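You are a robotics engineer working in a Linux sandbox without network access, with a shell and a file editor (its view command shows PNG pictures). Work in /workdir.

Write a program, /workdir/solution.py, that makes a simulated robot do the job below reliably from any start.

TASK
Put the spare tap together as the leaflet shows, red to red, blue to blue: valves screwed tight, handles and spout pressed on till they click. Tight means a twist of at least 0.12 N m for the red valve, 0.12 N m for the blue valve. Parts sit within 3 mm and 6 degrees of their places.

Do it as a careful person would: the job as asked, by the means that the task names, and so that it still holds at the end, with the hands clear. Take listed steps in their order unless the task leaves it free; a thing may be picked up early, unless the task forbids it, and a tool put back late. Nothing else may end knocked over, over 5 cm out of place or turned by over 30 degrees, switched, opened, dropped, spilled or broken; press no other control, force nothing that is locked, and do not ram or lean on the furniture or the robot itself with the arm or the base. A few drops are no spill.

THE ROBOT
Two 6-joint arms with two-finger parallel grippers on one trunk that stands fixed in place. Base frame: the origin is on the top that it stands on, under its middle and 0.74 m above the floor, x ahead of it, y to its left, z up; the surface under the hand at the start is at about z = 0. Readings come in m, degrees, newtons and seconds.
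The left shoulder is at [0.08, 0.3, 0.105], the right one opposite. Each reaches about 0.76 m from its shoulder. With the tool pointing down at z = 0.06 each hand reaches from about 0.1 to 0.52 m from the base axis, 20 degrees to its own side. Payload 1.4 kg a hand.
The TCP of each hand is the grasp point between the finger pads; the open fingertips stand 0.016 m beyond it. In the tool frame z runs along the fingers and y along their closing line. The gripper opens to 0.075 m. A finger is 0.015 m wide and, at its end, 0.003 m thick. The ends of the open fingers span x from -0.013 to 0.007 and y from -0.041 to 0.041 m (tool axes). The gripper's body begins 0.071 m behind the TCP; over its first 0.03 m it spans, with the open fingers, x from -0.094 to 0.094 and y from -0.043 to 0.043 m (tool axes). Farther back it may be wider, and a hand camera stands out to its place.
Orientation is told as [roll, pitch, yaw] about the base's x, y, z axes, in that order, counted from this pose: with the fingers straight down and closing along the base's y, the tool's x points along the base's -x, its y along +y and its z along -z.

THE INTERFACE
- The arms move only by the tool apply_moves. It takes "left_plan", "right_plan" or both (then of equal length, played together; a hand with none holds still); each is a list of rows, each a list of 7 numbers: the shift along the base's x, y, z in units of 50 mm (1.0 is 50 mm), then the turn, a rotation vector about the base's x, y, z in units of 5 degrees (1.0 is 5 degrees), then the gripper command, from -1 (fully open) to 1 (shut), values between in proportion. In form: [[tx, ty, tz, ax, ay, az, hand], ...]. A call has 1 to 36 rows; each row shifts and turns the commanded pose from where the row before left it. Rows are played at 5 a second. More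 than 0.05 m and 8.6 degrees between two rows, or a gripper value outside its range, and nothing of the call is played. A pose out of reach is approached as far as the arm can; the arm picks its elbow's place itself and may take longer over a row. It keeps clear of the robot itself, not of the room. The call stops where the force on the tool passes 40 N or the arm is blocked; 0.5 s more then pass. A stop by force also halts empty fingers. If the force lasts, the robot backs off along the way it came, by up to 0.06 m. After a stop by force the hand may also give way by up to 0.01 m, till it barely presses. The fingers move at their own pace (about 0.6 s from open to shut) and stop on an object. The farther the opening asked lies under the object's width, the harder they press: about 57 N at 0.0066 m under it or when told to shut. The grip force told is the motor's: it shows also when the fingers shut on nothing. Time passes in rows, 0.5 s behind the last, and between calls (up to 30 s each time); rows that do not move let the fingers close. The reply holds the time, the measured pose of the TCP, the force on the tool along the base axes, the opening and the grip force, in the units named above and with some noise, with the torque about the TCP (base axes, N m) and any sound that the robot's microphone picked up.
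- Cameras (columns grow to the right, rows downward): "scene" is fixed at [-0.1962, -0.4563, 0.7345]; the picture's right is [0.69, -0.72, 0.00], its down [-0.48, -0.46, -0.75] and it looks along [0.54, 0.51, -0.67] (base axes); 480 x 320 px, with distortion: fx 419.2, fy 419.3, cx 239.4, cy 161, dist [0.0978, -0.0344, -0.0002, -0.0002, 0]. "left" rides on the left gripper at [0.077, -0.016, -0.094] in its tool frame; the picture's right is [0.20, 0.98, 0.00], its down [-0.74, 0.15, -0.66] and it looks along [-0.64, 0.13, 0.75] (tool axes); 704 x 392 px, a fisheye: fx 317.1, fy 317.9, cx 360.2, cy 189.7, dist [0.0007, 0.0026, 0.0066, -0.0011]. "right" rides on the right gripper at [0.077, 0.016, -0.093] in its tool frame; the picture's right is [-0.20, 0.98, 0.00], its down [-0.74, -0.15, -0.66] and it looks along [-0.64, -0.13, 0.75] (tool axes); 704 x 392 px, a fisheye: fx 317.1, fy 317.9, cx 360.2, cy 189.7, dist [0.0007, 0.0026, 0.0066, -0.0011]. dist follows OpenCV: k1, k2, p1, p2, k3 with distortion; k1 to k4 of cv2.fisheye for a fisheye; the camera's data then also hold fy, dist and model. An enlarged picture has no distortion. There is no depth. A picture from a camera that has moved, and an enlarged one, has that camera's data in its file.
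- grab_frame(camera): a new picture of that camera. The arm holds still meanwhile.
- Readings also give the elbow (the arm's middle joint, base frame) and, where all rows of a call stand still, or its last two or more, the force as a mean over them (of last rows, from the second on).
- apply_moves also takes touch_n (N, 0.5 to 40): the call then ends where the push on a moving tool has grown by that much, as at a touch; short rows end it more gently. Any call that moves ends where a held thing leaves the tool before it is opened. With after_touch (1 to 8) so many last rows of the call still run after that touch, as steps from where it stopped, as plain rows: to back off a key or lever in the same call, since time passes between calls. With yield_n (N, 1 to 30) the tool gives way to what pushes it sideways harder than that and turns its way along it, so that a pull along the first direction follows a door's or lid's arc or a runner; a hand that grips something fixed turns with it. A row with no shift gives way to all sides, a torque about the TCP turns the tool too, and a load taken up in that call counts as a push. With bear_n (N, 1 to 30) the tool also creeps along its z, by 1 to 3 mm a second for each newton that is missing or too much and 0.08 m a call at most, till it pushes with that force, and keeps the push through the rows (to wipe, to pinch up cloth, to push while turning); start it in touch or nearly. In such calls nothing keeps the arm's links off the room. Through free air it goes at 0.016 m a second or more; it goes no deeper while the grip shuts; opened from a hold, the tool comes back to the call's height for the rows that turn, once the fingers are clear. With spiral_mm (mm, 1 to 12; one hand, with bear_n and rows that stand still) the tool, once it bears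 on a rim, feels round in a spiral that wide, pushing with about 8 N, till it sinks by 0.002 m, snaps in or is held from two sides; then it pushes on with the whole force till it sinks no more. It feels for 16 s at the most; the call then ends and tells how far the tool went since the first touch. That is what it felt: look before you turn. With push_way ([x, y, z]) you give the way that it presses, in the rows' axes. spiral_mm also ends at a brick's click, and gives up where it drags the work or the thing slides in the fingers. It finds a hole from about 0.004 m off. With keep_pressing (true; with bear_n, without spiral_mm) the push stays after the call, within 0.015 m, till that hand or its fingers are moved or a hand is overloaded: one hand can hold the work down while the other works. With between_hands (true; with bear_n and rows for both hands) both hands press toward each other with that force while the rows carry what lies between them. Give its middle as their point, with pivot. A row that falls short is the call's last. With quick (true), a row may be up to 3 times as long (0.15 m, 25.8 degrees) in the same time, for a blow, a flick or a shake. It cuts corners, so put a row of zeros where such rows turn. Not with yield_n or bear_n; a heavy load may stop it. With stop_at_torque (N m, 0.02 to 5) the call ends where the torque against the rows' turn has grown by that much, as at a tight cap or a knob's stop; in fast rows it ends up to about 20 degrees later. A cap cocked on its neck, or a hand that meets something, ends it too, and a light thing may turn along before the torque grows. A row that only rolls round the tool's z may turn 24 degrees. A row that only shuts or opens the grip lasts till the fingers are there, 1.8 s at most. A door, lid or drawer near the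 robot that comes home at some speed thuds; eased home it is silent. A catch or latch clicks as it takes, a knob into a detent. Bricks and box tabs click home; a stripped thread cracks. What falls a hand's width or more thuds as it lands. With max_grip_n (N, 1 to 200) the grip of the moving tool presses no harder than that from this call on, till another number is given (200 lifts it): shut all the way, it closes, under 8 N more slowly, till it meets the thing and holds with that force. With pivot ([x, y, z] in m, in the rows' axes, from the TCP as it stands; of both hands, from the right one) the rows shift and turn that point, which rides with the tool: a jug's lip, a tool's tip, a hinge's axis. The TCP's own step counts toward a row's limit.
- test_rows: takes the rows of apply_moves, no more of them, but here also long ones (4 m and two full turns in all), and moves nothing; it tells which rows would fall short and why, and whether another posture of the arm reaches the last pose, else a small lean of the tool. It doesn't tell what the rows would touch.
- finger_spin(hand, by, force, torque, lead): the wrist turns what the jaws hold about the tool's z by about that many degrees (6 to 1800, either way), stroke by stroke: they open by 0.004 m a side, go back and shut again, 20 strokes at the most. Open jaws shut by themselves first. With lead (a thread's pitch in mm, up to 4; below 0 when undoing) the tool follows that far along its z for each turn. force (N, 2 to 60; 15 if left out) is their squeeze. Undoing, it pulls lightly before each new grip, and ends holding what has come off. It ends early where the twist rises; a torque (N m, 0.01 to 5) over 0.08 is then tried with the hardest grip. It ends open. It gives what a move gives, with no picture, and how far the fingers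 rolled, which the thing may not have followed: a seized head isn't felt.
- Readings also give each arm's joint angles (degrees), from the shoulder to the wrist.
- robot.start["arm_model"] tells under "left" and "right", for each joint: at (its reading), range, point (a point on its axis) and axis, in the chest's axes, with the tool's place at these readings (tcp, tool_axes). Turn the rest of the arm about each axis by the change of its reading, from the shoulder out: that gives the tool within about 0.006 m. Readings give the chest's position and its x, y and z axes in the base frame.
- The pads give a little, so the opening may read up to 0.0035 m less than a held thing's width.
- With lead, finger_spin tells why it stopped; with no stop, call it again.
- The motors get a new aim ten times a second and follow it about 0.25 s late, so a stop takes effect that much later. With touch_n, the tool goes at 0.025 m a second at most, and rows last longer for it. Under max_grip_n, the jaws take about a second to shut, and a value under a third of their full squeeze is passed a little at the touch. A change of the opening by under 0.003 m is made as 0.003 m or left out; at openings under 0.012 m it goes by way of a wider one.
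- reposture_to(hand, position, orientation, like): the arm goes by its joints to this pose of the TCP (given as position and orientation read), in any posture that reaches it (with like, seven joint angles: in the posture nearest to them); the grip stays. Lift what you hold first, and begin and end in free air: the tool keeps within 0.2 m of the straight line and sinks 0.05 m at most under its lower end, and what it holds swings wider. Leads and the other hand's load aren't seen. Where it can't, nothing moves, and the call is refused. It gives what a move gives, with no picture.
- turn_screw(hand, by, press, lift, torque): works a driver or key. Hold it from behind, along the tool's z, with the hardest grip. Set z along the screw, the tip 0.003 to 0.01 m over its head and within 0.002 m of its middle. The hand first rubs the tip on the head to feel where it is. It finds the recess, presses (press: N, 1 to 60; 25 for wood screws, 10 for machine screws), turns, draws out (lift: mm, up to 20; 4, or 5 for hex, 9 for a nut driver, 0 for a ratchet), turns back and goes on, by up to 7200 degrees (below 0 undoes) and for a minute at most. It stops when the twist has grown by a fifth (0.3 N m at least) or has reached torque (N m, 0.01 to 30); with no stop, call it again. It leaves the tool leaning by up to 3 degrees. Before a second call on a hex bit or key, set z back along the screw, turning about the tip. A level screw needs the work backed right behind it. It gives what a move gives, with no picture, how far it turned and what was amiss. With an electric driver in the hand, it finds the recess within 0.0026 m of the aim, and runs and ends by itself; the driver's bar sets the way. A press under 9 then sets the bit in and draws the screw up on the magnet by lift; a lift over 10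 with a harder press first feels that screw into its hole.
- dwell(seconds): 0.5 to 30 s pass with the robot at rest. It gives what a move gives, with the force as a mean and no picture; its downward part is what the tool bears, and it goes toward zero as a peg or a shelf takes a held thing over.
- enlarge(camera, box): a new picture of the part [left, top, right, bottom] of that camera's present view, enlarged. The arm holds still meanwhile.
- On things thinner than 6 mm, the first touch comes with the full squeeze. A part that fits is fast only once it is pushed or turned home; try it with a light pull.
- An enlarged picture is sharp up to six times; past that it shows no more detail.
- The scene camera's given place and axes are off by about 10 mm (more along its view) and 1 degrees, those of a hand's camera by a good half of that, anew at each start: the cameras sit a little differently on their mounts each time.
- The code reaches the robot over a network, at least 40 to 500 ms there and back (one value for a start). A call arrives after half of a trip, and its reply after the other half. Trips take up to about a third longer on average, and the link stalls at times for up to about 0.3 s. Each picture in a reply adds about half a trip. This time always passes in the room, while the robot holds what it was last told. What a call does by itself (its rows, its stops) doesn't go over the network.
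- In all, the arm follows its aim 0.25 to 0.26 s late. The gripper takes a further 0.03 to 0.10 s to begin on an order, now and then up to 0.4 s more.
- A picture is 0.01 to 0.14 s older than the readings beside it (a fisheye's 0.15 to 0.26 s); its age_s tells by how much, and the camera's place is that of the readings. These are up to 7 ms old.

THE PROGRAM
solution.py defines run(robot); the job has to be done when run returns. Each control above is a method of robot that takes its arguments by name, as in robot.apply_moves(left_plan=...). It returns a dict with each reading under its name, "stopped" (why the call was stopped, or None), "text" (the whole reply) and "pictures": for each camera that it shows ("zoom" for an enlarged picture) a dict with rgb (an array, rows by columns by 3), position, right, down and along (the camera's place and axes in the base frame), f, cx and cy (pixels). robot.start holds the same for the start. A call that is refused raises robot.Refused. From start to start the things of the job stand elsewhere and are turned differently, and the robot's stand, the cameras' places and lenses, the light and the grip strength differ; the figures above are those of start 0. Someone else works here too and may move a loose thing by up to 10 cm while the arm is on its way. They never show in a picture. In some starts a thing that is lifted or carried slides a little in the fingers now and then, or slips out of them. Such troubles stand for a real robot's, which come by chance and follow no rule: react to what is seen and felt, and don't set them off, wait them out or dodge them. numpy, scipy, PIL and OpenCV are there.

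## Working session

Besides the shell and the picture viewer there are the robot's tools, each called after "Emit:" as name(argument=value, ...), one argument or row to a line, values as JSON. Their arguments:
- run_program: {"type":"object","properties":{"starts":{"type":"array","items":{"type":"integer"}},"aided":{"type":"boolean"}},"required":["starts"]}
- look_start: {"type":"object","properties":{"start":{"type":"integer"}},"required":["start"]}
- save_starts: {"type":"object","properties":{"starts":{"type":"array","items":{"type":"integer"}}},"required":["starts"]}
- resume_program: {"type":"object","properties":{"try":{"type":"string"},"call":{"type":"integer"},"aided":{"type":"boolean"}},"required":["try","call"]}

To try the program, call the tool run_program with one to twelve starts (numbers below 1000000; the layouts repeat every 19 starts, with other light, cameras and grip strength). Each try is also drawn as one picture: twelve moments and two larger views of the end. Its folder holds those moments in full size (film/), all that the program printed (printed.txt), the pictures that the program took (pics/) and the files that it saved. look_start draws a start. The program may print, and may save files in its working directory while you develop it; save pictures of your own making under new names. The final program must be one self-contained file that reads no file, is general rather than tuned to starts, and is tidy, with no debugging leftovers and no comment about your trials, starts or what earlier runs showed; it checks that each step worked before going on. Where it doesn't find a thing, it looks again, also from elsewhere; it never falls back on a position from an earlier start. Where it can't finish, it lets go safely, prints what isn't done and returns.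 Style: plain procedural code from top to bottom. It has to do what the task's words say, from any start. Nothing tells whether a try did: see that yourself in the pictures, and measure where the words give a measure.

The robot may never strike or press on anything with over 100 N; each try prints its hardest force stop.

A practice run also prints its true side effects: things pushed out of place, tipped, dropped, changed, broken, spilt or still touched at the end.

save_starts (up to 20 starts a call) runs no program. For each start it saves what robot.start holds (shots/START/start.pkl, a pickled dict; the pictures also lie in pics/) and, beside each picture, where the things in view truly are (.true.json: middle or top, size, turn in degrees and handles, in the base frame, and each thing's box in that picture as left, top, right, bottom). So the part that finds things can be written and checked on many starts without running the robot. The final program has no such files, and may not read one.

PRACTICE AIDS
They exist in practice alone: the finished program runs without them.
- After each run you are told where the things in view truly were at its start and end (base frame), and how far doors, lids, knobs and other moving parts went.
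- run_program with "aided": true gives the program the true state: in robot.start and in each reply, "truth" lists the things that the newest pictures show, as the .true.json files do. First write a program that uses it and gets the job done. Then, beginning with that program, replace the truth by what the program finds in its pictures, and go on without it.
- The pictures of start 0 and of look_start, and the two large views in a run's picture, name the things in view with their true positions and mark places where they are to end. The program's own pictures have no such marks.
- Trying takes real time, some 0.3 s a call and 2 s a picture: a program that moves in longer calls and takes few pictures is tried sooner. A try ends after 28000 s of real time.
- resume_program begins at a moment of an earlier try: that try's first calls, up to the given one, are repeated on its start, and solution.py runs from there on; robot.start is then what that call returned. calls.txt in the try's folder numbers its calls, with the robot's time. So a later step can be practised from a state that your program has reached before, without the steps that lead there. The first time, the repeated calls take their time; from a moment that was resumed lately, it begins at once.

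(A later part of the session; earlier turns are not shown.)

```bash
cd /workdir && cat src/h_act.py src/g_plan.py
```

```text
# ---------------------------------------------------------------- moving

def read_pose(reply, hand):
    R = Rotation.from_euler("xyz", reply[hand + "_orientation"], degrees=True).as_matrix()
    return frame(reply[hand + "_position"], R @ DOWN)


def new_job(robot):
    job = {"robot": robot, "arms": {}, "things": {}, "parts": {}, "on_tap": set(), "clicked": set()}
    for hand in HANDS:
        tool = read_pose(robot.start, hand)
        job["arms"][hand] = {"hand": hand, "errors": USUAL_ERRORS, "sightings": [], "q": inverse(hand, tool), "slack": np.zeros(6),
                             "mount": inv(tool) @ camera_of(robot.start["pictures"][hand])["T"], "opening": OPEN, "load": None}
    note_readings(job, robot.start)
    return job


def note_readings(job, reply):
    for hand, arm in job["arms"].items():
        q = inverse(hand, read_pose(reply, hand))
        arm["slack"] = np.clip(arm["slack"] + (q - arm["q"]) / max(arm["errors"][10], 0.1 * DEG), -1, 1)
        arm.update(q=q, gap=reply[hand + "_finger_gap"], force=np.array(reply[hand + "_wrist_force"]))


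def call(job, control, **arguments):
    try:
        reply = getattr(job["robot"], control)(**arguments)
    except job["robot"].Refused as refusal:
        raise Trouble(f"{control} was refused: {refusal}")
    if "left_position" in reply:
        note_readings(job, reply)
    return reply


def tool_of(arm):
    return true_tool(arm["hand"], arm["errors"], arm["q"], arm["slack"])


def play(job, paths, pace=1.0, rest=0, **options):
    """Leads the arms through close sequences of postures; pace is a share of the top speed."""
    plans = {}
    for hand, path in paths.items():
        arm = job["arms"][hand]
        plans[hand] = rows_through(forward(hand, np.vstack([arm["q"], path])), 1 - 2 * arm["opening"] / OPEN, 0.045 * pace, 8.2 * DEG * pace)
    count = max(map(len, plans.values())) + rest
    for first in range(0, count, 36):
        rows = {hand + "_plan": (plan + [[0.0] * 6 + plan[-1][6:]] * (count - len(plan)))[first:first + 36] for hand, plan in plans.items()}
        reply = call(job, "apply_moves", **rows, **options)
        if reply["stopped"]:
            return reply
    for hand, path in paths.items():
        arm = job["arms"][hand]
        for left_to_go in arm["q"] - path:
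            arm["slack"] = np.where(np.abs(left_to_go) > 1.5 * DEG, np.sign(left_to_go), arm["slack"])
    return reply


def follow(job, arm, tools, pace, rest=0, **options):
    """Leads a hand through a close sequence of true tool frames, the first being where it is."""
    q = motor_posture(arm, tools)
    slack = np.clip(arm["slack"] + (q[1:] - q[0]) / (0.05 * DEG), -1, 1)
    return play(job, {arm["hand"]: q[1:] + arm["errors"][10] * slack}, pace, rest, **options)


def glide(job, arm, T, pace=0.4, rest=0, **options):
    """Moves a hand straight to where it is truly at T."""
    start = tool_of(arm)
    t = np.linspace(0, 1, int(apart(start, T) / 0.004 + norm(untwist(inv(start) @ T)[3:]) / (2 * DEG)) + 2)[:, None]
    R = rot(t * rvec(T[:3, :3] @ start[:3, :3].T)) @ start[:3, :3]
    return follow(job, arm, frame(start[:3, 3] + t * (T[:3, 3] - start[:3, 3]), R), pace, rest, **options)


def press(job, arm, force, rows, **options):
    """Lets a hand creep straight down till it pushes with that force."""
    ends = forward(arm["hand"], motor_posture(arm, np.array([tool_of(arm), raised(tool_of(arm), -0.01)])))
    way = [float(v) for v in unit(ends[1, :3, 3] - ends[0, :3, 3])]
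    still = [[0.0] * 6 + [1 - 2 * arm["opening"] / OPEN]] * rows
    return call(job, "apply_moves", **{arm["hand"] + "_plan": still}, bear_n=force, push_way=way, **options)


def settle_at(job, arm, T, within=0.0007):
    """Glides to T, and again while the readings show that the hand has stopped short."""
    for _ in range(4):
        if glide(job, arm, T, rest=1)["stopped"]:
            raise Trouble(f"the {arm['hand']} hand met something")
        if apart(tool_of(arm), T) < within:
            break


def set_opening(job, arm, opening, **options):
    arm["opening"] = min(opening, OPEN)
    return call(job, "apply_moves", **{arm["hand"] + "_plan": [[0.0] * 6 + [1 - 2 * arm["opening"] / OPEN]] * 2}, **options)


def load_balls(arm):
    if arm["load"] is None:
        return hand_balls(arm["hand"], max(arm["gap"], arm["opening"]))
    balls = KINDS[kind_of(arm["load"])]["balls"]
    return hand_balls(arm["hand"], arm["gap"], np.c_[apply(arm["held"], balls[:, :3]), balls[:, 3]])


def travel(job, arm, q):
    """Takes an arm round all known obstacles to a posture."""
    for _ in range(2):
        blocks = obstacles(job, arm["hand"], arm["load"], job["arms"][other_hand(arm["hand"])]["q"])
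        corners = find_path(arm, arm["q"], q, load_balls(arm), blocks)
        path = np.vstack([between(a, b, 2 * DEG)[1:] for a, b in zip(corners[:-1], corners[1:])])
        reply = play(job, {arm["hand"]: path}, 0.8, 1)
        if reply["stopped"]:
            raise Trouble(f"the {arm['hand']} arm was stopped on its way: {reply['stopped']}")
        if np.abs(arm["q"] - q).max() < 4 * DEG:
            return
    raise Trouble(f"the {arm['hand']} arm didn't get where it should")


def make_way(job, hand):
    """Parks the other arm, and gives this one."""
    other = job["arms"][other_hand(hand)]
    if np.abs(other["q"] - mirrored(other["hand"], PARKED)).max() > 6 * DEG:
        travel(job, other, mirrored(other["hand"], PARKED))
    return job["arms"][hand]


# ---------------------------------------------------------------- looking

def look(job, arm):
    reply = call(job, "grab_frame", camera=arm["hand"])
    cam = prepare(camera_of(reply["pictures"][arm["hand"]]))
    cam.update({key: arm[key] for key in ("hand", "q", "slack", "gap")})
    aim_camera(job, cam)
    if "tap" in job:
        mark_taken(job, cam)
    return cam


def look_closer(job, cam, model, T):
    """An enlarged picture of a shape that is in the hand camera's present view."""
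    uv = project(cam, apply(T, outline(model, apply(inv(T), cam["T"][:3, 3]), 0.004)[0]))
    size = min(np.ptp(uv, axis=0).max() + 50, 300)
    corner = np.clip((uv.min(0) + uv.max(0) - size) / 2, 0, np.array(cam["hidden"].shape[::-1]) - size)
    reply = call(job, "enlarge", camera=cam["hand"], box=[int(v) for v in np.r_[corner, corner + size]])
    zoom = camera_of(reply["pictures"]["zoom"])
    zoom = {**zoom, "rgb": cv2.resize(zoom["rgb"], None, fx=0.75, fy=0.75, interpolation=cv2.INTER_AREA),
            "f": zoom["f"] * 0.75, "c": (zoom["c"] + 0.5) * 0.75 - 0.5}
    zoom = prepare(zoom, cam["cast"])
    zoom.update({key: cam[key] for key in ("hand", "q", "slack", "gap")})
    return aim_camera(job, zoom)


def screened(job, cam, without):
    """A picture that knows which things other than one may hide what lies behind them."""
    solids = placed(TAP, job["tap"]) if without != "tap" else []
    if "holder" in job["things"] and without != "holder":
        solids = solids + placed(HOLDER[:1], job["things"]["holder"])
    arm = job["arms"][cam["hand"]]
    for name, T in job["parts"].items():
        if name != without:
            solids = solids + placed(KINDS[kind_of(name)]["model"], cam["tool"] @ arm["held"] if name == arm["load"] else T)
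    return {**cam, "screen": solids}


def refit(cam, model, T, axes, spread, reach, first=(0, 0, 0)):
    """Fits a shape that is near T; spread (mm, degrees) tells how it may have moved along and about the axes."""
    local = inv(axes) @ T
    model, spread = placed(model, local), np.array(spread) * np.repeat([MM, DEG], 3)
    fitted, quality, H = fit([cam], model, slide(cam, model, shifted(axes, first), reach)[1], spread, prior=axes)
    return fitted @ local, quality, H


def sight_tap(job, cam):
    """The tap's pose in this picture, or None; a good sighting also improves the arm's calibration."""
    view = screened(job, cam, "tap")
    if len(edges_in(view, TAP, job["tap"])[0]) < 150:
        return None
    T, quality, H = refit(view, TAP, job["tap"], job["tap"], (10, 10, 10, 2, 2, 2), 24)
    show(view, TAP, T, quality, job["tap"], job["tap"])
    if quality < 0.45:
        return None
    note_sighting(job, cam, T, H)
    seen = inv(cam["T"]) @ T
    calibrate(job)
    return aim_camera(job, cam)["T"] @ seen


def viewpoint(job, arm, point, distance=0.2, unlike=()):
    """The best posture in which a hand's camera looks at a point, from another side than those in unlike, and its merit."""
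    tilt, heading, roll = (v.ravel() * DEG for v in np.meshgrid((5, 15, 25, 35, 45), range(0, 360, 30), range(0, 360, 20)))
    R = about(2, heading) @ about(1, np.pi - tilt) @ about(2, roll)
    tools = frame(point - distance * R[..., 2], R @ about(0, -8 * DEG)) @ inv(arm["mount"])
    blocks = obstacles(job, arm["hand"])
    q = motor_posture(arm, tools)
    ok = joint_room(q) > 3 * DEG
    if not ok.any():
        return None, -9
    q, way, tilt = q[ok], -R[ok, :, 2], tilt[ok]
    room = clearance(arm, q, hand_balls(arm["hand"], OPEN), blocks)
    sight = room_to(blocks, point + way[:, None] * np.arange(0.06, distance, 0.01)[:, None], 0.0)
    merit = np.minimum(room / 0.03, 1) + np.minimum(sight / 0.03, 1) - tilt - 0.1 * np.abs(q - arm["q"]).max(1) - 9 * (room < 0.015)
    for eye in unlike:
        merit -= 2 * np.maximum(1 - angle_between(way, eye - point) / (35 * DEG), 0)
    return q[merit.argmax()], merit.max()
# ---------------------------------------------------------------- the parts, and how to hold them

FINGER_OUTLINE = np.array([(7, 0, -25), (7, 0, 0), (6, 0, 16), (-6, 0, 17), (-14, 0, 0), (-34, 0, -25)]) * MM


def leaning(lean, turn=0.0):
    """A tool that points down a part's axis and closes along its y, then leans about y."""
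    return about(1, lean * DEG) @ DOWN @ about(2, turn * DEG)


def finger_rim(R):
    t = np.linspace(0, 1, 20)[:, None]
    return np.vstack([a + t * (b - a) for a, b in zip(FINGER_OUTLINE[:-1], FINGER_OUTLINE[1:])]) @ R.T


def grasp_list(rows):
    """Tool frames in a part's frame, with the opening to come with, the width held, a drawback, and whether it can seat the part."""
    return dict(zip(("tool", "opening", "width", "cost", "seats"), map(np.array, zip(*rows))))


def some(grasps, which):
    return {key: column[which] for key, column in grasps.items()}


def tips_height(tool, opening):
    return apply(tool, [(x, y, 0.0167) for x in (-0.006, 0.006) for y in (-opening / 2 - 0.002, opening / 2 + 0.002)])[:, 2].min()


def valve_grasps():
    """On the hexagon, or else, to get a valve out of a corner, on its thread, on its stem or end to end."""
    rows, lying = [], on_its_side(0, 0, 0)
    holds = ((0.0203, 1, 0.022, 0.0), (0.0152, -1, 0.019, 0.2), (0.0385, 1, 0.007, 0.4), (0.049, 1, 0.007, 0.6))
    for (edge, way, width, drawback), lean, turn, roll, spare in product(
            holds, (-45, -50, -55, -60, -65, -70, -80, -90, -100, -110, -120, -130), (0, 180), (0, -12, 12, -24, 24), (2, 4, 7, 11)):
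        R, opening = leaning(lean, turn), width + 2 * spare * MM
        rim = finger_rim(R)
        for depth in np.arange(0.0095, 0.003, -0.001):
            x = depth - rim[:, 0].max()
            tool = flat(0, 0, roll * DEG) @ frame([x, 0, edge - way * (way * rim[np.abs(rim[:, 0] + x) < 0.012, 2]).min()], R)
            if tips_height(lying @ tool, opening) > 0.0015:
                cost = drawback + abs(roll) / 50 + 2 / spare - 0.18 + (0.0095 - depth) * 60
                rows.append((tool, opening, width, cost, drawback == 0 and lean > -85 and abs(roll) < 20))
                break
    for lean, turn, shift in product((0, -12, 12, -24, 24), (0, 180), (0, -0.003, 0.003)):
        tool = flat(0, shift, 90 * DEG) @ upright_grasp(lean, 1.5, 9) @ flat(0, 0, turn * DEG)
        rows.append((inv(lying) @ tool, 0.074, 0.062, 0.5 + abs(shift) * 80, False))
    return grasp_list(rows)


def upright_grasp(lean, lowest, middle):
    """From above, the fingertips down to one height and the pads centred on the axis at another."""
    R = leaning(lean)
    rim = finger_rim(R)
    z = lowest * MM - rim[:, 2].min()
    level = rim[np.abs(rim[:, 2] + z - middle * MM) < 0.001, 0]
    return frame([-(level.min() + level.max()) / 2, 0, z], R)


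def upright_grasps(turn, lowest, middle, width, openings):
    return grasp_list((flat(0, 0, turn * DEG) @ upright_grasp(lean, lowest, middle), opening, width,
                       (lean / 35) ** 2 + 0.3 * k, abs(lean) < 45)
                      for lean in range(-60, 61, 10) for k, opening in enumerate(openings))


def spout_grasps():
    """On the rising tube or the start of its bend, so that a push goes straight down the spigot."""
    places = [(frame([0, 0, z * MM]), 0.0) for z in (50, 70)]
    places += [(frame([0.05, 0, 0.083], about(1, a * DEG)) @ frame([-0.05, 0, 0]), a / 50) for a in (10, 30)]
    grasps = grasp_list((place @ frame(R=about(2, turn * DEG) @ leaning(lean)) @ frame([0.004, 0, -0.003]), 0.046, 0.018,
                         drawback + abs(abs(lean) - 55) / 80, True)
                        for place, drawback in places for turn in range(0, 360, 15)
                        for lean in (-90, -75, -60, -45, -30, -15, 15, 30, 45, 60, 75, 90))
    balls = np.vstack([hand_balls(hand, 0.046) for hand in HANDS])
    X = apply(np.stack([backed(grasps["tool"], d) for d in (0, 0.02, 0.04)], 1), balls[:, :3])
    return some(grasps, room_to(part_blocks("spout", np.eye(4)), X, balls[:, 3]).min(1) > 0.004)


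def backed(T, distance):
    return T @ frame([0, 0, -distance])


def turns(step):
    return flat(0, 0, np.arange(0, 360, step) * DEG)


def balls_of(points):
    return np.array(points, float) * MM


def part_blocks(kind, T):
    if kind == "valve":
        return [drum(T, 9.5, 0, 16), drum(T, 13.5, 16, 19), drum(T, 11.5, 19, 37), drum(T, 3.5, 37, 62)]
    if kind == "shroud":
        return [drum(T, 19.5, 0, 27)]
    if kind == "handle":
        return [drum(T, 11.8, 0, 27)] + [rod(*apply(T, np.array([(x, y, 19), (-x, -y, 19)]) * MM), 0.005) for x, y in ((24, 0), (0, 24))]
    line = apply(T, SPOUT_LINE)
    return [rod(a, b, 0.01) for a, b in zip(line[:-1], line[1:])]


SPOUT_LINE = np.array([(0, 0, 0)] + [(50 - 50 * np.cos(a), 0, 83 + 50 * np.sin(a))
                                     for a in np.linspace(0, np.pi, 7)] + [(100, 0, 74)]) * MM
THREAD, PITCH = 0.006, 0.002
KINDS = {
    "valve": {
        "model": VALVE, "rolls": (0, 20, 40), "grasps": valve_grasps(), "seat": 0.06, "way_in": 0.03, "mouths": (0.016,),
        "pick_turns": turns(360), "seat_turns": turns(10),
        "balls": balls_of([(0, 0, 8, 9), (0, 0, 18, 13), (0, 0, 28, 11), (0, 0, 45, 4), (0, 0, 58, 4)])},
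    "shroud": {
        "model": SHROUD, "rolls": (0,), "grasps": upright_grasps(0, 4, 9, 0.038, (0.066, 0.052)), "seat": 0.076, "way_in": 0.052, "mouths": (0.046, 0.021),
        "pick_turns": turns(15), "seat_turns": turns(15),
        "balls": balls_of([(x, y, z, 8) for x, y in ((12, 0), (-12, 0), (0, 12), (0, -12)) for z in (7, 20)])},
    "handle": {
        "model": HANDLE, "rolls": (0,), "grasps": upright_grasps(45, 11, 19, 0.026, (0.056, 0.044)), "seat": 0.1065, "way_in": 0.026, "mouths": (0.0155,),
        "pick_turns": turns(90), "seat_turns": turns(90),
        "balls": balls_of([(0, 0, 10, 11)] + [(x, y, 19, 6) for x, y in ((23, 0), (-23, 0), (0, 23), (0, -23))])},
    "spout": {
        "model": SPOUT, "rolls": (0,), "grasps": spout_grasps(), "seat": 0.082, "way_in": 0.032, "mouths": (0.023,),
        "pick_turns": turns(360), "seat_turns": turns(360),
        "balls": np.vstack([np.c_[np.linspace(a, b, 3 + 3 * (a[2] == 0)), [0.011] * (3 + 3 * (a[2] == 0))] for a, b in zip(SPOUT_LINE[:-1], SPOUT_LINE[1:])]
                           + [balls_of([(0, 0, -14, 7)])])},
}


def kind_of(name):
    return name.split()[-1]


def post(tap, name):
    """The foot of the post on which a part belongs, turned as the part has to be."""
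    return tap @ {"red": flat(0, 0.078), "blue": flat(0, -0.078), "spout": flat(0, 0, np.pi)}[name.split()[0]]


def seat(tap, name):
    return post(tap, name) @ frame([0, 0, KINDS[kind_of(name)]["seat"]])


def scenery(job, without=None):
    """Everything on the table, but for one part."""
    tap = job["tap"]
    blocks = fixtures(job) + [drum(tap, 16, 0, 82), rod(*apply(tap, [(0, -0.07, 0.045), (0, 0.07, 0.045)]), 0.01)]
    blocks += [drum(post(tap, colour), radius, 0, top) for colour in COLOURS for radius, top in ((20, 76), (27, 30))]
    blocks += [drum(np.eye(4), 50, 0, 70), drum(np.eye(4), 25, 0, 900), block(flat(0.78, 0), (0.1, 2, 2))]
    blocks += [block(job["things"]["leaflet"] @ frame([0.075, 0, 0.132], about(1, 30 * DEG)) @ frame([0.05, 0, 0]), (0.052, 0.212, 0.155))]
    for name, T in job["parts"].items():
        if name != without:
            blocks += part_blocks(kind_of(name), T)
    return blocks


def other_hand(hand):
    return HANDS[hand == "left"]


def mirrored(hand, degrees):
    """A posture that is given for the right arm."""
    return np.array(degrees) * DEG * ([1] * 6 if hand == "right" else [-1, 1, 1, 1, -1, -1])


PARKED = (-58, -38, 103, 82, 24, 111)


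def obstacles(job, hand, without=None, other_posture=None):
    """What one arm has to keep clear of: the scenery and the other arm, parked unless its posture is given."""
    other = other_hand(hand)
    shoulder, elbow, wrist, tool = chain(other, mirrored(other, PARKED) if other_posture is None else other_posture)
    return scenery(job, without) + [
        rod(shoulder * [1, 1, 0], shoulder, 0.06), rod(shoulder, elbow, 0.055), rod(elbow, wrist, 0.055),
        rod(wrist, tool[:3, 3], 0.07), rod(*apply(tool, [(-0.07, 0, -0.09), (0.085, 0, -0.1)]), 0.055)]


def ease(arm, tools, gaps, blocks):
    """How well a hand gets through each sequence of tool frames: up to 2, and -9 where it doesn't."""
    q = motor_posture(arm, tools)
    room = joint_room(q).min(-1)
    ok = (room > 1 * DEG) & (np.abs(np.diff(q, axis=-2)).max((-1, -2), initial=0) < 40 * DEG)
    score, gaps = np.full(room.shape, -9.0), np.broadcast_to(gaps, room.shape)
    for gap in np.unique(gaps[ok]):
        these = ok & (gaps == gap)
        clear = np.concatenate([clearance(arm, chunk, hand_balls(arm["hand"], gap), blocks, True).min(-1)
                                for chunk in np.array_split(q[these], these.sum() // 200 + 1)])
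        roomy = 1.5 * np.sqrt(np.clip(clear / 0.01, 0, 1)) + 0.5 * np.minimum(room[these] / (8 * DEG), 1)
        score[these] = np.where(clear > 0, roomy, -9)
    return score


STAND_OFF = 0.04


def pick_ease(arm, grasps, poses, blocks):
    """For each pose of a part on the table and each grasp: how well it can be taken or put down."""
    tools = poses[:, None] @ grasps["tool"]
    ways = np.stack([backed(tools, STAND_OFF), backed(tools, 0.018), tools, raised(tools, 0.022)], -3)
    return ease(arm, ways, grasps["opening"], blocks)


def seat_ease(arm, kind, grasps, poses, blocks):
    way_in = KINDS[kind]["way_in"]
    tools = raised(poses[:, None] @ grasps["tool"], THREAD * (kind == "valve"))
    down = np.stack([raised(tools, way_in), raised(tools, way_in / 2), tools], -3)
    away = np.stack([tools, backed(tools, 0.015), backed(tools, 0.03)], -3)
    return np.minimum(ease(arm, down, grasps["width"], blocks), ease(arm, away, grasps["width"] + 0.016, blocks) + 0.3)


def best_transfer(arm, grasps, starts, ends, blocks, end_ease):
    """The best grasp, with the poses of the part at which it begins and ends."""
    pick = pick_ease(arm, grasps, starts, blocks)
    shortlist = np.argsort(grasps["cost"] - pick.max(0))[:250]
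    shortlist = shortlist[pick.max(0)[shortlist] > -9]
    if not len(shortlist) or not len(ends):
        return {"score": -9}
    pick, grasps = pick[:, None, shortlist], some(grasps, shortlist)
    put = end_ease(grasps)
    score = 0.6 * np.minimum(pick, put) + 0.2 * (pick + put) - grasps["cost"]
    i, j, g = np.unravel_index(score.argmax(), score.shape)
    return {**some(grasps, g), "score": score.max(), "hand": arm["hand"], "start": starts[i], "end": ends[j]}


def plan_transfer(job, name):
    """Chooses hand and grasp to bring a part to its seat or, where none does, to a spot on the table from which one does."""
    kind, arms = kind_of(name), job["arms"].values()
    grasps, blocks = KINDS[kind]["grasps"], {hand: obstacles(job, hand, name) for hand in HANDS}
    starts, seats = job["parts"][name] @ KINDS[kind]["pick_turns"], seat(job["tap"], name) @ KINDS[kind]["seat_turns"]
    seating = some(grasps, grasps["seats"])
    seating["cost"] = seating["cost"] + (kind == "valve") * np.abs(seating["tool"][:, 2, 2] + 0.55)
    plans = [{**best_transfer(arm, seating, starts, seats, blocks[arm["hand"]],
                              lambda g: seat_ease(arm, kind, g, seats, blocks[arm["hand"]])), "to_seat": True} for arm in arms]
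    if max(plan["score"] for plan in plans) < 0.8 and kind != "spout":
        spots, plain = free_spots(job, name), some(seating, np.argsort(seating["cost"])[:10])
        onward = np.max([(np.minimum(pick_ease(arm, plain, spots, blocks[arm["hand"]]),
                                     seat_ease(arm, kind, plain, seats, blocks[arm["hand"]]).max(0)) - plain["cost"]).max(1)
                         for arm in arms], 0)
        spots = spots[onward > max(onward.max() - 0.3, 0)]
        spots = spots[::len(spots) // 40 + 1]
        for arm in arms:
            plan = best_transfer(arm, grasps, starts, spots, blocks[arm["hand"]], lambda g: pick_ease(arm, g, spots, blocks[arm["hand"]]))
            plans.append({**plan, "score": plan["score"] - 0.5, "to_seat": False})
    plan = max(plans, key=lambda plan: plan["score"])
    if plan["score"] < -3:
        raise Trouble(f"no hand can get at the {name}")
    return plan


def free_spots(job, name):
    """Poses in which a part can be put down on open table."""
    x, y = (v.ravel() for v in np.meshgrid(np.arange(0.12, 0.45, 0.04), np.arange(-0.48, 0.49, 0.04)))
    blocks = scenery(job, name) + [drum(frame(arm_base(hand)), 70, 0, 100) for hand in HANDS]
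    room = room_to(blocks, np.c_[x, y, 0 * x + 0.015][:, None], 0.0)
    free = (room > 0.055) & (np.abs(y - job["tap"][1, 3]) < 0.42)
    x, y, yaw = np.broadcast_arrays(x[free, None], y[free, None], np.arange(0, 360, 30) * DEG)
    return (on_its_side if kind_of(name) == "valve" else flat)(x.ravel(), y.ravel(), yaw.ravel())




SPARE_TURN = 30 * DEG


def plan_strokes(job, name):
    """Chooses a hand, its grasp on a valve in its post at the start of a stroke, the stroke's angle and a way to come by."""
    yaws, plans = np.arange(360, 0, -10) * DEG, []
    place = seat(job["tap"], name)
    for arm, lean in product(job["arms"].values(), (0, -15, 15, -30, 30)):
        blocks = obstacles(job, arm["hand"], name)
        grasps = flat(0, 0, yaws) @ upright_grasp(lean, 21.5, 28)
        turning = ease(arm, np.stack([place @ grasps, raised(place, THREAD) @ grasps], 1), 0.04, blocks)
        for way in np.array([(0, 0, -50), (-35, 0, -10), (35, 0, -10)]) * MM:
            tools = np.stack([raised(place, THREAD) @ grasps @ frame(way * t) for t in (1, 0.5)], 1)
            coming = ease(arm, tools, 0.05, blocks)
            for span in (120, 60):
                worst = np.min([np.roll(turning, -k) for k in range(span // 10 + 4)] + [coming], 0)
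                score = worst + span / 200 - abs(lean) / 60 - 0.03 * np.abs(motor_posture(arm, place @ grasps)[:, 5] + span * DEG / 2)
                k = score.argmax()
                plans.append({"score": score[k], "hand": arm["hand"], "tool": grasps[k], "span": span * DEG, "way": way})
    plan = max(plans, key=lambda plan: plan["score"])
    if plan["score"] < -3:
        raise Trouble(f"no hand has room to turn the {name}")
    return plan


def as_held(arm):
    return grasp_list([(inv(arm["held"]), arm["gap"] + 0.016, arm["gap"], 0.0, True)])


def handiest(arm, poses, score):
    """Of the poses of a held part with a good score, one that is near the arm's present posture."""
    if not len(poses) or score.max() < -3:
        raise Trouble(f"the {arm['load']} can't be put there as it is held")
    return poses[np.argmax(score - 0.1 * np.abs(motor_posture(arm, poses @ inv(arm["held"])) - arm["q"]).max(1))]
```

```bash
cd /workdir && cat src/a_geom.py src/b_models.py src/b_parts.py src/c_vision.py
```

```text
from itertools import product

import cv2
import numpy as np
from scipy.optimize import least_squares
from scipy.spatial.transform import Rotation

MM = 1e-3
DEG = np.pi / 180
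UP = np.array([0.0, 0.0, 1.0])
HANDS = ("left", "right")
SIDE = {"left": 1.0, "right": -1.0}
inv = np.linalg.inv
norm = np.linalg.norm


class Trouble(Exception):
    """A step did not work out."""


# ---------------------------------------------------------------- frames

def unit(v):
    v = np.asarray(v, float)
    return v / (norm(v, axis=-1, keepdims=True) + 1e-12)


def rot(v):
    return Rotation.from_rotvec(np.asarray(v, float)).as_matrix()


def rvec(R):
    return Rotation.from_matrix(R).as_rotvec()


def about(axis, angle):
    """Rotations about x, y or z (0, 1, 2) for any array of angles."""
    angle = np.asarray(angle, float)
    i, j = (axis + 1) % 3, (axis + 2) % 3
    R = np.zeros(angle.shape + (3, 3))
    R[..., axis, axis] = 1
    R[..., i, i] = R[..., j, j] = np.cos(angle)
    R[..., j, i] = np.sin(angle)
    R[..., i, j] = -np.sin(angle)
    return R


def frame(p=(0, 0, 0), R=np.eye(3)):
    p, R = np.asarray(p, float), np.asarray(R, float)
    T = np.zeros(np.broadcast_shapes(p.shape[:-1], R.shape[:-2]) + (4, 4))
    T[..., :3, :3], T[..., :3, 3], T[..., 3, 3] = R, p, 1
    return T


def flat(x, y, yaw=0.0, z=0.0):
    return frame(np.stack(np.broadcast_arrays(x, y, z), -1), about(2, yaw))


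def apply(T, X):
    X = np.asarray(X, float)
    if T.ndim == 2:
        return X @ T[:3, :3].T + T[:3, 3]
    return X @ np.swapaxes(T[..., :3, :3], -1, -2) + T[..., None, :3, 3]


def twist(x):
    return frame(x[:3], rot(x[3:]))


def untwist(T):
    return np.concatenate([T[..., :3, 3], rvec(T[..., :3, :3])], -1)


def shifted(T, d):
    return frame(T[..., :3, 3] + d, T[..., :3, :3])


def raised(T, height):
    return shifted(T, UP * height)


def yaw_of(T):
    return np.arctan2(T[..., 1, 0], T[..., 0, 0])


def wrap(angle, period=2 * np.pi):
    return (angle + period / 2) % period - period / 2


def swing(a, b):
    """The smallest rotation that takes direction a to direction b."""
    axis = np.cross(unit(a), unit(b))
    return rot(unit(axis) * np.arctan2(norm(axis), unit(a) @ unit(b)))


def angle_between(a, b):
    return np.arccos(np.clip((unit(a) * unit(b)).sum(-1), -1, 1))


# ---------------------------------------------------------------- cameras

def camera_of(picture):
    u, _, vt = np.linalg.svd(np.array([picture["right"], picture["down"], picture["along"]], float).T)
    return {"T": frame(picture["position"], u @ vt), "rgb": np.asarray(picture["rgb"]),
            "f": np.array([picture["f"], picture.get("fy", picture["f"])]),
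            "c": np.array([picture["cx"], picture["cy"]]),
            "fisheye": picture.get("model") == "fisheye",
            "dist": np.array(picture.get("dist", [0] * 4), float)}


def stretch(cam, t):
    k, s = cam["dist"], t * t
    if cam["fisheye"]:
        return 1 + s * (k[0] + s * (k[1] + s * (k[2] + s * k[3])))
    s = np.minimum(s, 1.5)
    return 1 + s * (k[0] + s * k[1])


def project(cam, X):
    Y = (X - cam["T"][:3, 3]) @ cam["T"][:3, :3]
    r = np.hypot(Y[..., 0], Y[..., 1]) + 1e-12
    t = np.arctan2(r, Y[..., 2]) if cam["fisheye"] else r / np.maximum(Y[..., 2], 1e-4)
    return Y[..., :2] * (t * stretch(cam, t) / r)[..., None] * cam["f"] + cam["c"]


def rays(cam, uv):
    m = (np.asarray(uv, float) - cam["c"]) / cam["f"]
    d = t = norm(m, axis=-1) + 1e-12
    for _ in range(6):
        t = d / stretch(cam, t)
    t = t if cam["fisheye"] else np.arctan(t)
    return np.concatenate([m * (np.sin(t) / d)[..., None], np.cos(t)[..., None]], -1) @ cam["T"][:3, :3].T


def on_level(cam, uv, z):
    eye, r = cam["T"][:3, 3], rays(cam, uv)
    return eye + r * ((z - eye[2]) / np.minimum(r[..., 2], -1e-3))[..., None]


# ---------------------------------------------------------------- shapes (drawn in mm)

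def lathe(at, profile, rings=None, R=np.eye(3)):
    """A turned solid from (radius, height) pairs; rings are the circles that show as edges."""
    return {"kind": "lathe", "T": frame(np.array(at) * MM, R), "profile": np.array(profile, float) * MM,
            "rings": np.array(profile if rings is None else rings, float).reshape(-1, 2) * MM}


def box(at, half, R=np.eye(3)):
    return {"kind": "box", "T": frame(np.array(at) * MM, R), "half": np.array(half, float) * MM}


def hexagon(apothem, bottom, top):
    return {"kind": "hexagon", "T": frame([0, 0, (bottom + top) / 2 * MM]), "apothem": apothem * MM, "half": (top - bottom) / 2 * MM}


def wire(points):
    return {"kind": "wire", "T": np.eye(4), "points": np.array(points, float) * MM}


def bow(at, radius, tube):
    """The upper half of a ring that stands in the x-z plane."""
    return {"kind": "bow", "T": frame(np.array(at) * MM), "radius": radius * MM, "tube": tube * MM}


def placed(model, T):
    return [{**solid, "T": T @ solid["T"]} for solid in model]


def inside(model, X, skin=0.3 * MM):
    hit = np.zeros(X.shape[:-1], bool)
    for solid in model:
        Y = (X - solid["T"][:3, 3]) @ solid["T"][:3, :3]
        x, y, z = np.moveaxis(Y, -1, 0)
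        if solid["kind"] == "box":
            hit |= (np.abs(Y) < solid["half"] - skin).all(-1)
        elif solid["kind"] == "lathe":
            r, h = solid["profile"].T
            hit |= (z > h[0] + skin) & (z < h[-1] - skin) & (np.hypot(x, y) < np.interp(z, h, r) - skin)
        elif solid["kind"] == "hexagon":
            hit |= (np.abs(z) < solid["half"] - skin) & (np.maximum(np.abs(y), 0.866 * np.abs(x) + np.abs(y) / 2) < solid["apothem"] - skin)
        elif solid["kind"] == "bow":
            hit |= (z > 0) & (np.hypot(np.hypot(x, z) - solid["radius"], y) < solid["tube"] - skin)
    return hit


def outline(model, eye, step):
    """Points and directions of all creases and silhouettes as seen from eye, hidden ones too."""
    points, ways = [], []

    def add(T, X, D):
        points.append(apply(T, X))
        ways.append(np.broadcast_to(D, X.shape) @ T[:3, :3].T)

    def line(T, a, b):
        n = max(1, round(norm(b - a) / step))
        add(T, a + (b - a) * (np.arange(n)[:, None] + 0.5) / n, unit(b - a))

    for solid in model:
        T = solid["T"]
        e = (eye - T[:3, 3]) @ T[:3, :3]
        if solid["kind"] == "box":
            for k in range(3):
                for corner in ((1, 1, 1), (1, 1, -1), (1, -1, 1), (1, -1, -1)):
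                    a = np.roll(corner, k) * solid["half"]
                    line(T, a, a * np.roll((-1, 1, 1), k))
        elif solid["kind"] == "hexagon":
            corners = about(2, np.arange(7) * 60 * DEG) @ [solid["apothem"] / 0.866, 0, solid["half"]]
            for a, b in zip(corners[:-1], corners[1:]):
                line(T, a, b)
                line(T, a, a * [1, 1, -1])
        elif solid["kind"] == "wire":
            for a, b in zip(solid["points"][:-1], solid["points"][1:]):
                line(T, a, b)
        elif solid["kind"] == "bow":
            a = np.linspace(0, np.pi, max(8, int(np.pi * solid["radius"] / step)))
            middle = np.c_[np.cos(a), 0 * a, np.sin(a)] * solid["radius"]
            along = np.c_[-np.sin(a), 0 * a, np.cos(a)]
            across = np.cross(along, e - middle)
            toward = np.cross(unit(across), along)
            lean = np.minimum(solid["tube"] / norm(across, axis=1, keepdims=True), 1)
            for s in (-1, 1):
                add(T, middle + solid["tube"] * (s * unit(across) * np.sqrt(1 - lean ** 2) + toward * lean), along)
        else:
            for r, z in solid["rings"]:
                a = np.linspace(0, 2 * np.pi, max(8, int(2 * np.pi * r / step)), endpoint=False)
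                add(T, np.c_[r * np.cos(a), r * np.sin(a), 0 * a + z], np.c_[-np.sin(a), np.cos(a), 0 * a])
            for (r0, z0), (r1, z1) in zip(solid["profile"][:-1], solid["profile"][1:]):
                c = (r0 + (r1 - r0) / max(z1 - z0, 1e-6) * (e[2] - z0)) / (np.hypot(e[0], e[1]) + 1e-9)
                if z1 - z0 > 2 * MM and abs(c) < 1:
                    for a in np.arctan2(e[1], e[0]) + np.array([-1, 1]) * np.arccos(c):
                        line(T, about(2, a) @ [r0, 0, z0], about(2, a) @ [r1, 0, z1])
    return np.vstack(points), np.vstack(ways)


SIGHT_STEPS = np.r_[0.8, 1.5, np.arange(2.5, 20, 1.5), np.arange(20, 60, 3), np.arange(60, 170, 7)] * MM


def in_sight(model, X, eye, steps=SIGHT_STEPS):
    return ~inside(model, X[:, None] + unit(eye - X)[:, None] * steps[:, None]).any(1)


def finger_edges(hand, gap):
    """The edges of the two fingers that stand out in the hand's own camera."""
    edges = []
    for s in (-1, 1):
        points = [(7.8, 20.8, -48.7), (7.4, 6.25, -12.8), (6, 2.1, 16), (6, 0, 16)]
        if gap > 0.01 and gap / 2 + s * SIDE[hand] * 0.016 > 0.012:
            points += [(-5.8, 0, 17), (-24.8, 0.3, -5), (-46.6, 1.8, -30)]
        edges.append(wire([(x, s * (y + gap / MM / 2), z) for x, y, z in points]))
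    return edges


TAP_BOARD = np.array([45, 135, 22.5]) * MM
TAP = ([box((0, 0, 11.75), (45, 135, 10.75)),
        lathe((0, 0, 0), [(16, 31), (16, 81)], [(16, 81), (7.55, 81)]),
        lathe((0, 0, 46.1), [(9.8, -78), (9.8, 78)], [], about(0, 90 * DEG))]
       + [lathe((x, y, 22.5), [(4.4, 0), (4.4, 1.8)], [(4.4, 1.8)]) for x in (-32, 32) for y in (-122.2, 122.2)]
       + [lathe((0, y, 0), [(27, 22.5), (27, 25.7), (23.9, 30.3), (20, 30.31), (20, 75)],
                [(27, 25.7), (23.9, 30.3), (20, 75), (10.1, 75), (20.2, 60.7), (20.2, 69.5)]) for y in (-78, 78)])
VALVE = [lathe((0, 0, 0), [(7.7, 0), (9.25, 1.5), (9.25, 5.1)], [(7.7, 0), (9.25, 1.5)]),
         lathe((0, 0, 0), [(9.5, 5.1), (9.5, 16.1)], [(9.5, 5.1)]),
         lathe((0, 0, 0), [(13.45, 16.1), (13.45, 19.2)]),
         hexagon(11, 19.2, 34.6),
         lathe((0, 0, 0), [(9, 34.6), (9, 37.3)], [(9, 35.4), (9, 37.1)]),
         lathe((0, 0, 0), [(3.8, 37.3), (3.8, 61.2), (3, 62)], [(3.8, 61.2)])]
SHROUD = [lathe((0, 0, 0), [(19.5, 0), (19.2, 11.5), (18, 19), (16.2, 24.6), (5.4, 26.6)], [(19.5, 0), (16.2, 24.6), (5.4, 26.6)])]
HANDLE = ([lathe((0, 0, 0), [(11.8, 0), (11.8, 15.4)]),
           lathe((0, 0, 0), [(11.5, 15.4), (11.5, 23.5)], [(11.5, 23.5)]),
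           lathe((0, 0, 0), [(9.2, 23.5), (9.2, 25.5)], [(9.2, 25.5)])]
          + [lathe((0, 0, 18.2), [(3.5, 10), (3.7, 18), (5.1, 23.4), (4.6, 26.3), (2, 28.5)], [], about(2, turn * DEG) @ about(1, 90 * DEG))
             for turn in (0, 90, 180, 270)])
SPOUT = [lathe((0, 0, 0), [(7, -23), (7, 0)], [(7, -23)]),
         lathe((0, 0, 0), [(14.1, 0), (14.1, 6), (11.5, 8.5)], [(14.1, 0), (14.1, 6)]),
         lathe((0, 0, 0), [(8.85, 8.5), (8.85, 82.8)], []),
         bow((50, 0, 82.8), 50, 8.85),
         lathe((100, 0, 0), [(10.35, 67), (10.35, 83.8)])]
HOLDER = [box((0, 0, 13.5), (100, 40, 13.5))] + [lathe((x, 0, 26.9), [(9, 0), (9, 0.1)], [(9, 0.1)]) for x in (5, 70)]
FILTER_BLOCK = [box((0, 0, 12.5), (75, 35, 12.5))]
LEAFLET = [wire([(0, -209, 4), (0, 209, 4), (150, 209, 263), (150, -209, 263), (0, -209, 4)])]


# ---------------------------------------------------------------- fitting shapes to pictures

def prepare(cam, cast=None):
    """Adds log brightness and colour, the colours counted from the table's grey unless their cast is given."""
    L = np.log(cv2.GaussianBlur(cam["rgb"].astype(np.float32), (0, 0), 0.7) + 12)
    red, yellow = L[..., 0] - L[..., 1], L[..., 1] - L[..., 2]
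    v, u = np.mgrid[:L.shape[0], :L.shape[1]]
    cam["blind"] = np.hypot(u - cam["c"][0], v - cam["c"][1]) > (1.09 * cam["f"][0] if cam["fisheye"] else 1e4)
    cam["hidden"] = cam["blind"]
    if cast is None:
        X = on_level(cam, np.dstack([u, v])[::6, ::6], 0)
        table = (np.abs(X[..., 0] - 0.22) < 0.26) & (np.abs(X[..., 1]) < 0.65) & (v[::6, ::6] < 0.6 * len(v))
        grey = (np.abs(red) < 0.3) & (np.abs(yellow) < 0.25) & ~cam["blind"]
        pick = grey[::6, ::6] & (table | (table.sum() < 300))
        cast = [np.median(channel[::6, ::6][pick]) if pick.any() else 0 for channel in (red, yellow)]
    cam.update(cast=cast, red=red - cast[0], yellow=yellow - cast[1], light=L.mean(2))
    cam["features"] = np.dstack([cam["light"], 1.4 * cam["red"], 1.6 * cam["yellow"]])
    return cam


def sample(image, uv):
    uv = np.asarray(uv, np.float32)
    pts = uv.reshape(-1, 2)
    pts = np.pad(pts, ((0, -len(pts) % 512 + 512), (0, 0))).reshape(-1, 512, 2)
    out = cv2.remap(np.asarray(image, np.float32), pts, None, cv2.INTER_LINEAR, borderMode=cv2.BORDER_REPLICATE)
    return out.reshape(-1, *image.shape[2:])[:uv.size // 2].reshape(uv.shape[:-1] + image.shape[2:])


def shows(cam, uv):
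    h, w = cam["hidden"].shape
    u, v = np.clip(uv[..., 0], 0, w - 1).round().astype(int), np.clip(uv[..., 1], 0, h - 1).round().astype(int)
    return (u > 2) & (u < w - 3) & (v > 2) & (v < h - 3) & ~cam["hidden"][v, u]


def hull_mask(cam, X, grow=0):
    """The pixels that the convex hull of some points covers."""
    mask = np.zeros(cam["hidden"].shape, np.uint8)
    X = X[unit(X - cam["T"][:3, 3]) @ cam["T"][:3, 2] > 0.1]
    if len(X) > 2:
        hull = cv2.convexHull(np.clip(project(cam, X), -9000, 9000).round().astype(np.int32))
        cv2.fillConvexPoly(mask, hull, 1)
        if grow:
            cv2.polylines(mask, [hull], True, 1, 2 * int(grow) + 1)
    return mask > 0


def model_mask(cam, model, T, grow=2):
    mask = np.zeros(cam["hidden"].shape, bool)
    eye = apply(inv(T), cam["T"][:3, 3])
    for solid in model:
        X = apply(T, outline([solid], eye, 0.004)[0]) if solid["kind"] != "lathe" or len(solid["rings"]) else None
        if solid["kind"] == "lathe":
            X = apply(T, outline([{**solid, "rings": solid["profile"]}], eye, 0.003)[0])
        if solid["kind"] == "bow":
            X = X.reshape(2, -1, 3)
            for k in range(0, X.shape[1] - 1, 4):
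                mask |= hull_mask(cam, X[:, k:k + 6].reshape(-1, 3), grow)
        else:
            mask |= hull_mask(cam, X, grow)
    return mask


def hand_mask(cam, tool, gap):
    tip = [(6.5, 0, 16.5), (6.5, 2.5, 16.5), (-6, 0, 17.3), (-6, 2.5, 17), (7.6, 6.5, -13), (7.6, 0, -13), (-32, 0.5, -13)]
    root = [(7.6, 6.5, -13), (7.6, 0, -13), (-32, 0.5, -13), (8, 21.5, -49), (7, 25.5, -56), (7, 25.5, -69),
            (7, 1, -69), (-75, 2, -60), (-75, 25, -69)]
    mask = np.zeros(cam["hidden"].shape, bool)
    for s in (-1, 1):
        for points in (tip, root):
            mask |= hull_mask(cam, apply(tool, (np.array(points) * MM + [0, gap / 2, 0]) * [1, s, 1]), 3)
    for y in np.arange(-66, 66, 12):
        corners = [(x, y + d, z) for x in (8, -30) for d in (0, 12) for z in (-59, -85)]
        mask |= hull_mask(cam, apply(tool, np.array(corners) * MM), 3)
    return mask


def edges_in(cam, model, T, pixels=4):
    eye = apply(inv(T), cam["T"][:3, 3])
    X, D = outline(model, eye, pixels * norm(eye) / cam["f"][0])
    ok = shows(cam, project(cam, apply(T, X)))
    ok[ok] = in_sight(model, X[ok], eye)
    ok[ok] = in_sight(cam.get("screen", ()), apply(T, X[ok]), cam["T"][:3, 3], SIGHT_STEPS[2:])
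    return X[ok], D[ok]


def with_normals(cam, T, X, D):
    uv = project(cam, apply(T, X))
    t = unit(project(cam, apply(T, X + D * 1e-4)) - uv)
    return uv, np.stack([-t[..., 1], t[..., 0]], -1)


def nearest_edges(cam, uv, n, sigma):
    """For each point, the offset along its normal to the likeliest edge, and a weight from 0 to 1."""
    reach = np.ceil(2.5 * sigma) + 2
    s = np.arange(-reach, reach + 0.01, 0.5)
    line = uv[:, None] + n[:, None] * s[:, None]
    profile = sum(sample(cam["features"], line + k * n[:, None, ::-1] * [1, -1]) for k in (-1.2, 0, 1.2)) / 3
    G = norm(profile[:, 2:] - profile[:, :-2], axis=-1) * shows(cam, line[:, 1:-1])
    a, b, c = G[:, :-2], G[:, 1:-1], G[:, 2:]
    w = (b >= a) * (b > c) * (a > 0) * (c > 0) * b ** 2 / (b ** 2 + 0.06 ** 2) * np.exp(-0.5 * (s[2:-2] / sigma) ** 2)
    best = np.arange(len(w)), w.argmax(1)
    fine = 0.25 * (a - c) / np.minimum(a - 2 * b + c, -1e-9)
    return s[2:-2][best[1]] + np.clip(fine[best], -0.5, 0.5), w[best]


def fit(cams, model, T, spread, sigmas=(5, 3.5, 2.5, 1.5, 1.1), prior=None):
    """Moves a shape till its edges lie on those in the pictures.

    spread is how far it may shift along and turn about its own axes from the prior pose.
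    Gives the pose, the share of its edges that were found, and the information matrix of the pose."""
    prior, stiff = T if prior is None else prior, 1 / np.array(spread, float) ** 2
    for sigma in sigmas:
        seen = [(cam, *edges_in(cam, model, T)) for cam in cams]
        for _ in range(3):
            H, g, weights = np.zeros((6, 6)), np.zeros(6), [np.zeros(3)]
            for cam, X, D in seen:
                if len(X) < 3:
                    continue
                uv, n = with_normals(cam, T, X, D)
                d, w = nearest_edges(cam, uv, n, sigma)
                J = ((project(cam, apply(T @ NUDGES, X)) - uv) * n).sum(-1) / 1e-5
                H += J * w @ J.T / sigma ** 2
                g += J * w @ d / sigma ** 2
                weights.append(w)
            T = T @ twist(np.linalg.solve(H + np.diag(stiff), g - stiff * untwist(inv(prior) @ T)))
    return T, np.concatenate(weights).mean(), H


NUDGES = np.array([twist(x) for x in np.eye(6) * 1e-5])


def edge_field(cam, blur):
    """Edge directions as doubled angles, their lengths near 1 on a clear edge."""
    if ("field", blur) not in cam:
        F = cv2.GaussianBlur(cam["features"], (0, 0), blur)
        gx, gy = cv2.Sobel(F, -1, 1, 0) / 8, cv2.Sobel(F, -1, 0, 1) / 8
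        xx, xy, yy = (gx * gx).sum(2), (gx * gy).sum(2), (gy * gy).sum(2)
        cam["field", blur] = np.dstack([xx - yy, 2 * xy]) / (xx + yy + (0.05 / (0.5 + blur)) ** 2)[..., None]
    return cam["field", blur]


def edge_scores(cam, uv, n, blur):
    field = sample(edge_field(cam, blur), uv)
    return (field[..., 0] * (n[..., 0] ** 2 - n[..., 1] ** 2) + field[..., 1] * 2 * n[..., 0] * n[..., 1]) * shows(cam, uv)


def slide(cam, model, T, reach):
    """How well a shape's edges agree at best, and its pose then, turned about the camera by up to reach pixels."""
    X, D = edges_in(cam, model, T, 4)
    if len(X) < 8:
        return 0.0, T
    uv, n = with_normals(cam, T, X, D)
    steps = np.arange(-reach, reach + 1, 2.0)
    shifts = np.stack(np.meshgrid(steps, steps), -1).reshape(-1, 2)
    score = edge_scores(cam, uv + shifts[:, None], n, 1.5).mean(1) - 0.05 * (shifts ** 2).sum(1) / reach ** 2
    R = swing(*rays(cam, uv.mean(0) + np.array([[0, 0], shifts[score.argmax()]])))
    return score.max() * len(X) / (len(X) + 6), frame(cam["T"][:3, 3] - R @ cam["T"][:3, 3], R) @ T


# ---------------------------------------------------------------- finding things

GRID = np.array([-0.06, -0.86]), np.array([0.70, 0.90])


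def from_above(cam, image, z, cell):
    """An image spread over the level z, zero where the camera doesn't see it, and the cells' places."""
    x, y = np.meshgrid(*(np.arange(a, b, cell) for a, b in zip(*GRID)), indexing="ij")
    X = np.dstack([x, y, 0 * x + z])
    uv = project(cam, X)
    return sample(image, uv) * (shows(cam, uv) & (unit(X - cam["T"][:3, 3])[..., 2] < -0.4)), X


def is_wood(cam):
    return (cam["yellow"] > 0.2) & (cam["yellow"] < 0.65) & (cam["red"] > 0.1) & (cam["red"] < 0.6)


def boards(cam, half, z, count):
    """The likeliest poses of a wooden board of that size whose top is at z."""
    cell = 0.005
    wood, X = from_above(cam, is_wood(cam) * 2.0 - 1, z, cell)
    offsets = np.stack(np.meshgrid(*[np.arange(-33, 34) * cell] * 2, indexing="ij"), -1)
    yaws, scores = np.arange(-90, 90, 5) * DEG, []
    for yaw in yaws:
        out = (np.abs(offsets @ about(2, yaw)[:2, :2]) - half).max(-1)
        kernel = ((out < 0) - 0.6 * ((out > 0.004) & (out < 0.02))) / (out < 0).sum()
        scores.append(cv2.filter2D(wood + 0.4 * np.abs(wood), -1, kernel, borderType=cv2.BORDER_CONSTANT))
    scores, found = np.array(scores), []
    for _ in range(count):
        k, i, j = np.unravel_index(scores.argmax(), scores.shape)
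        if scores[k, i, j] > 0.3:
            found.append(flat(*X[i, j, :2], yaws[k]))
        scores[:, norm(X - X[i, j], axis=-1) < 0.05] = 0
    return found


ANY_POSE = [0.03] * 3 + [6 * DEG] * 3


def fit_anyhow(cam, model, T, reach=24):
    T, _, _ = fit([cam], model, slide(cam, model, T, reach)[1], [0.02] * 3 + [4 * DEG] * 3, (7, 5, 3.5))
    return fit([cam], model, T, ANY_POSE, (3.5, 2.5, 1.5, 1.1))
```

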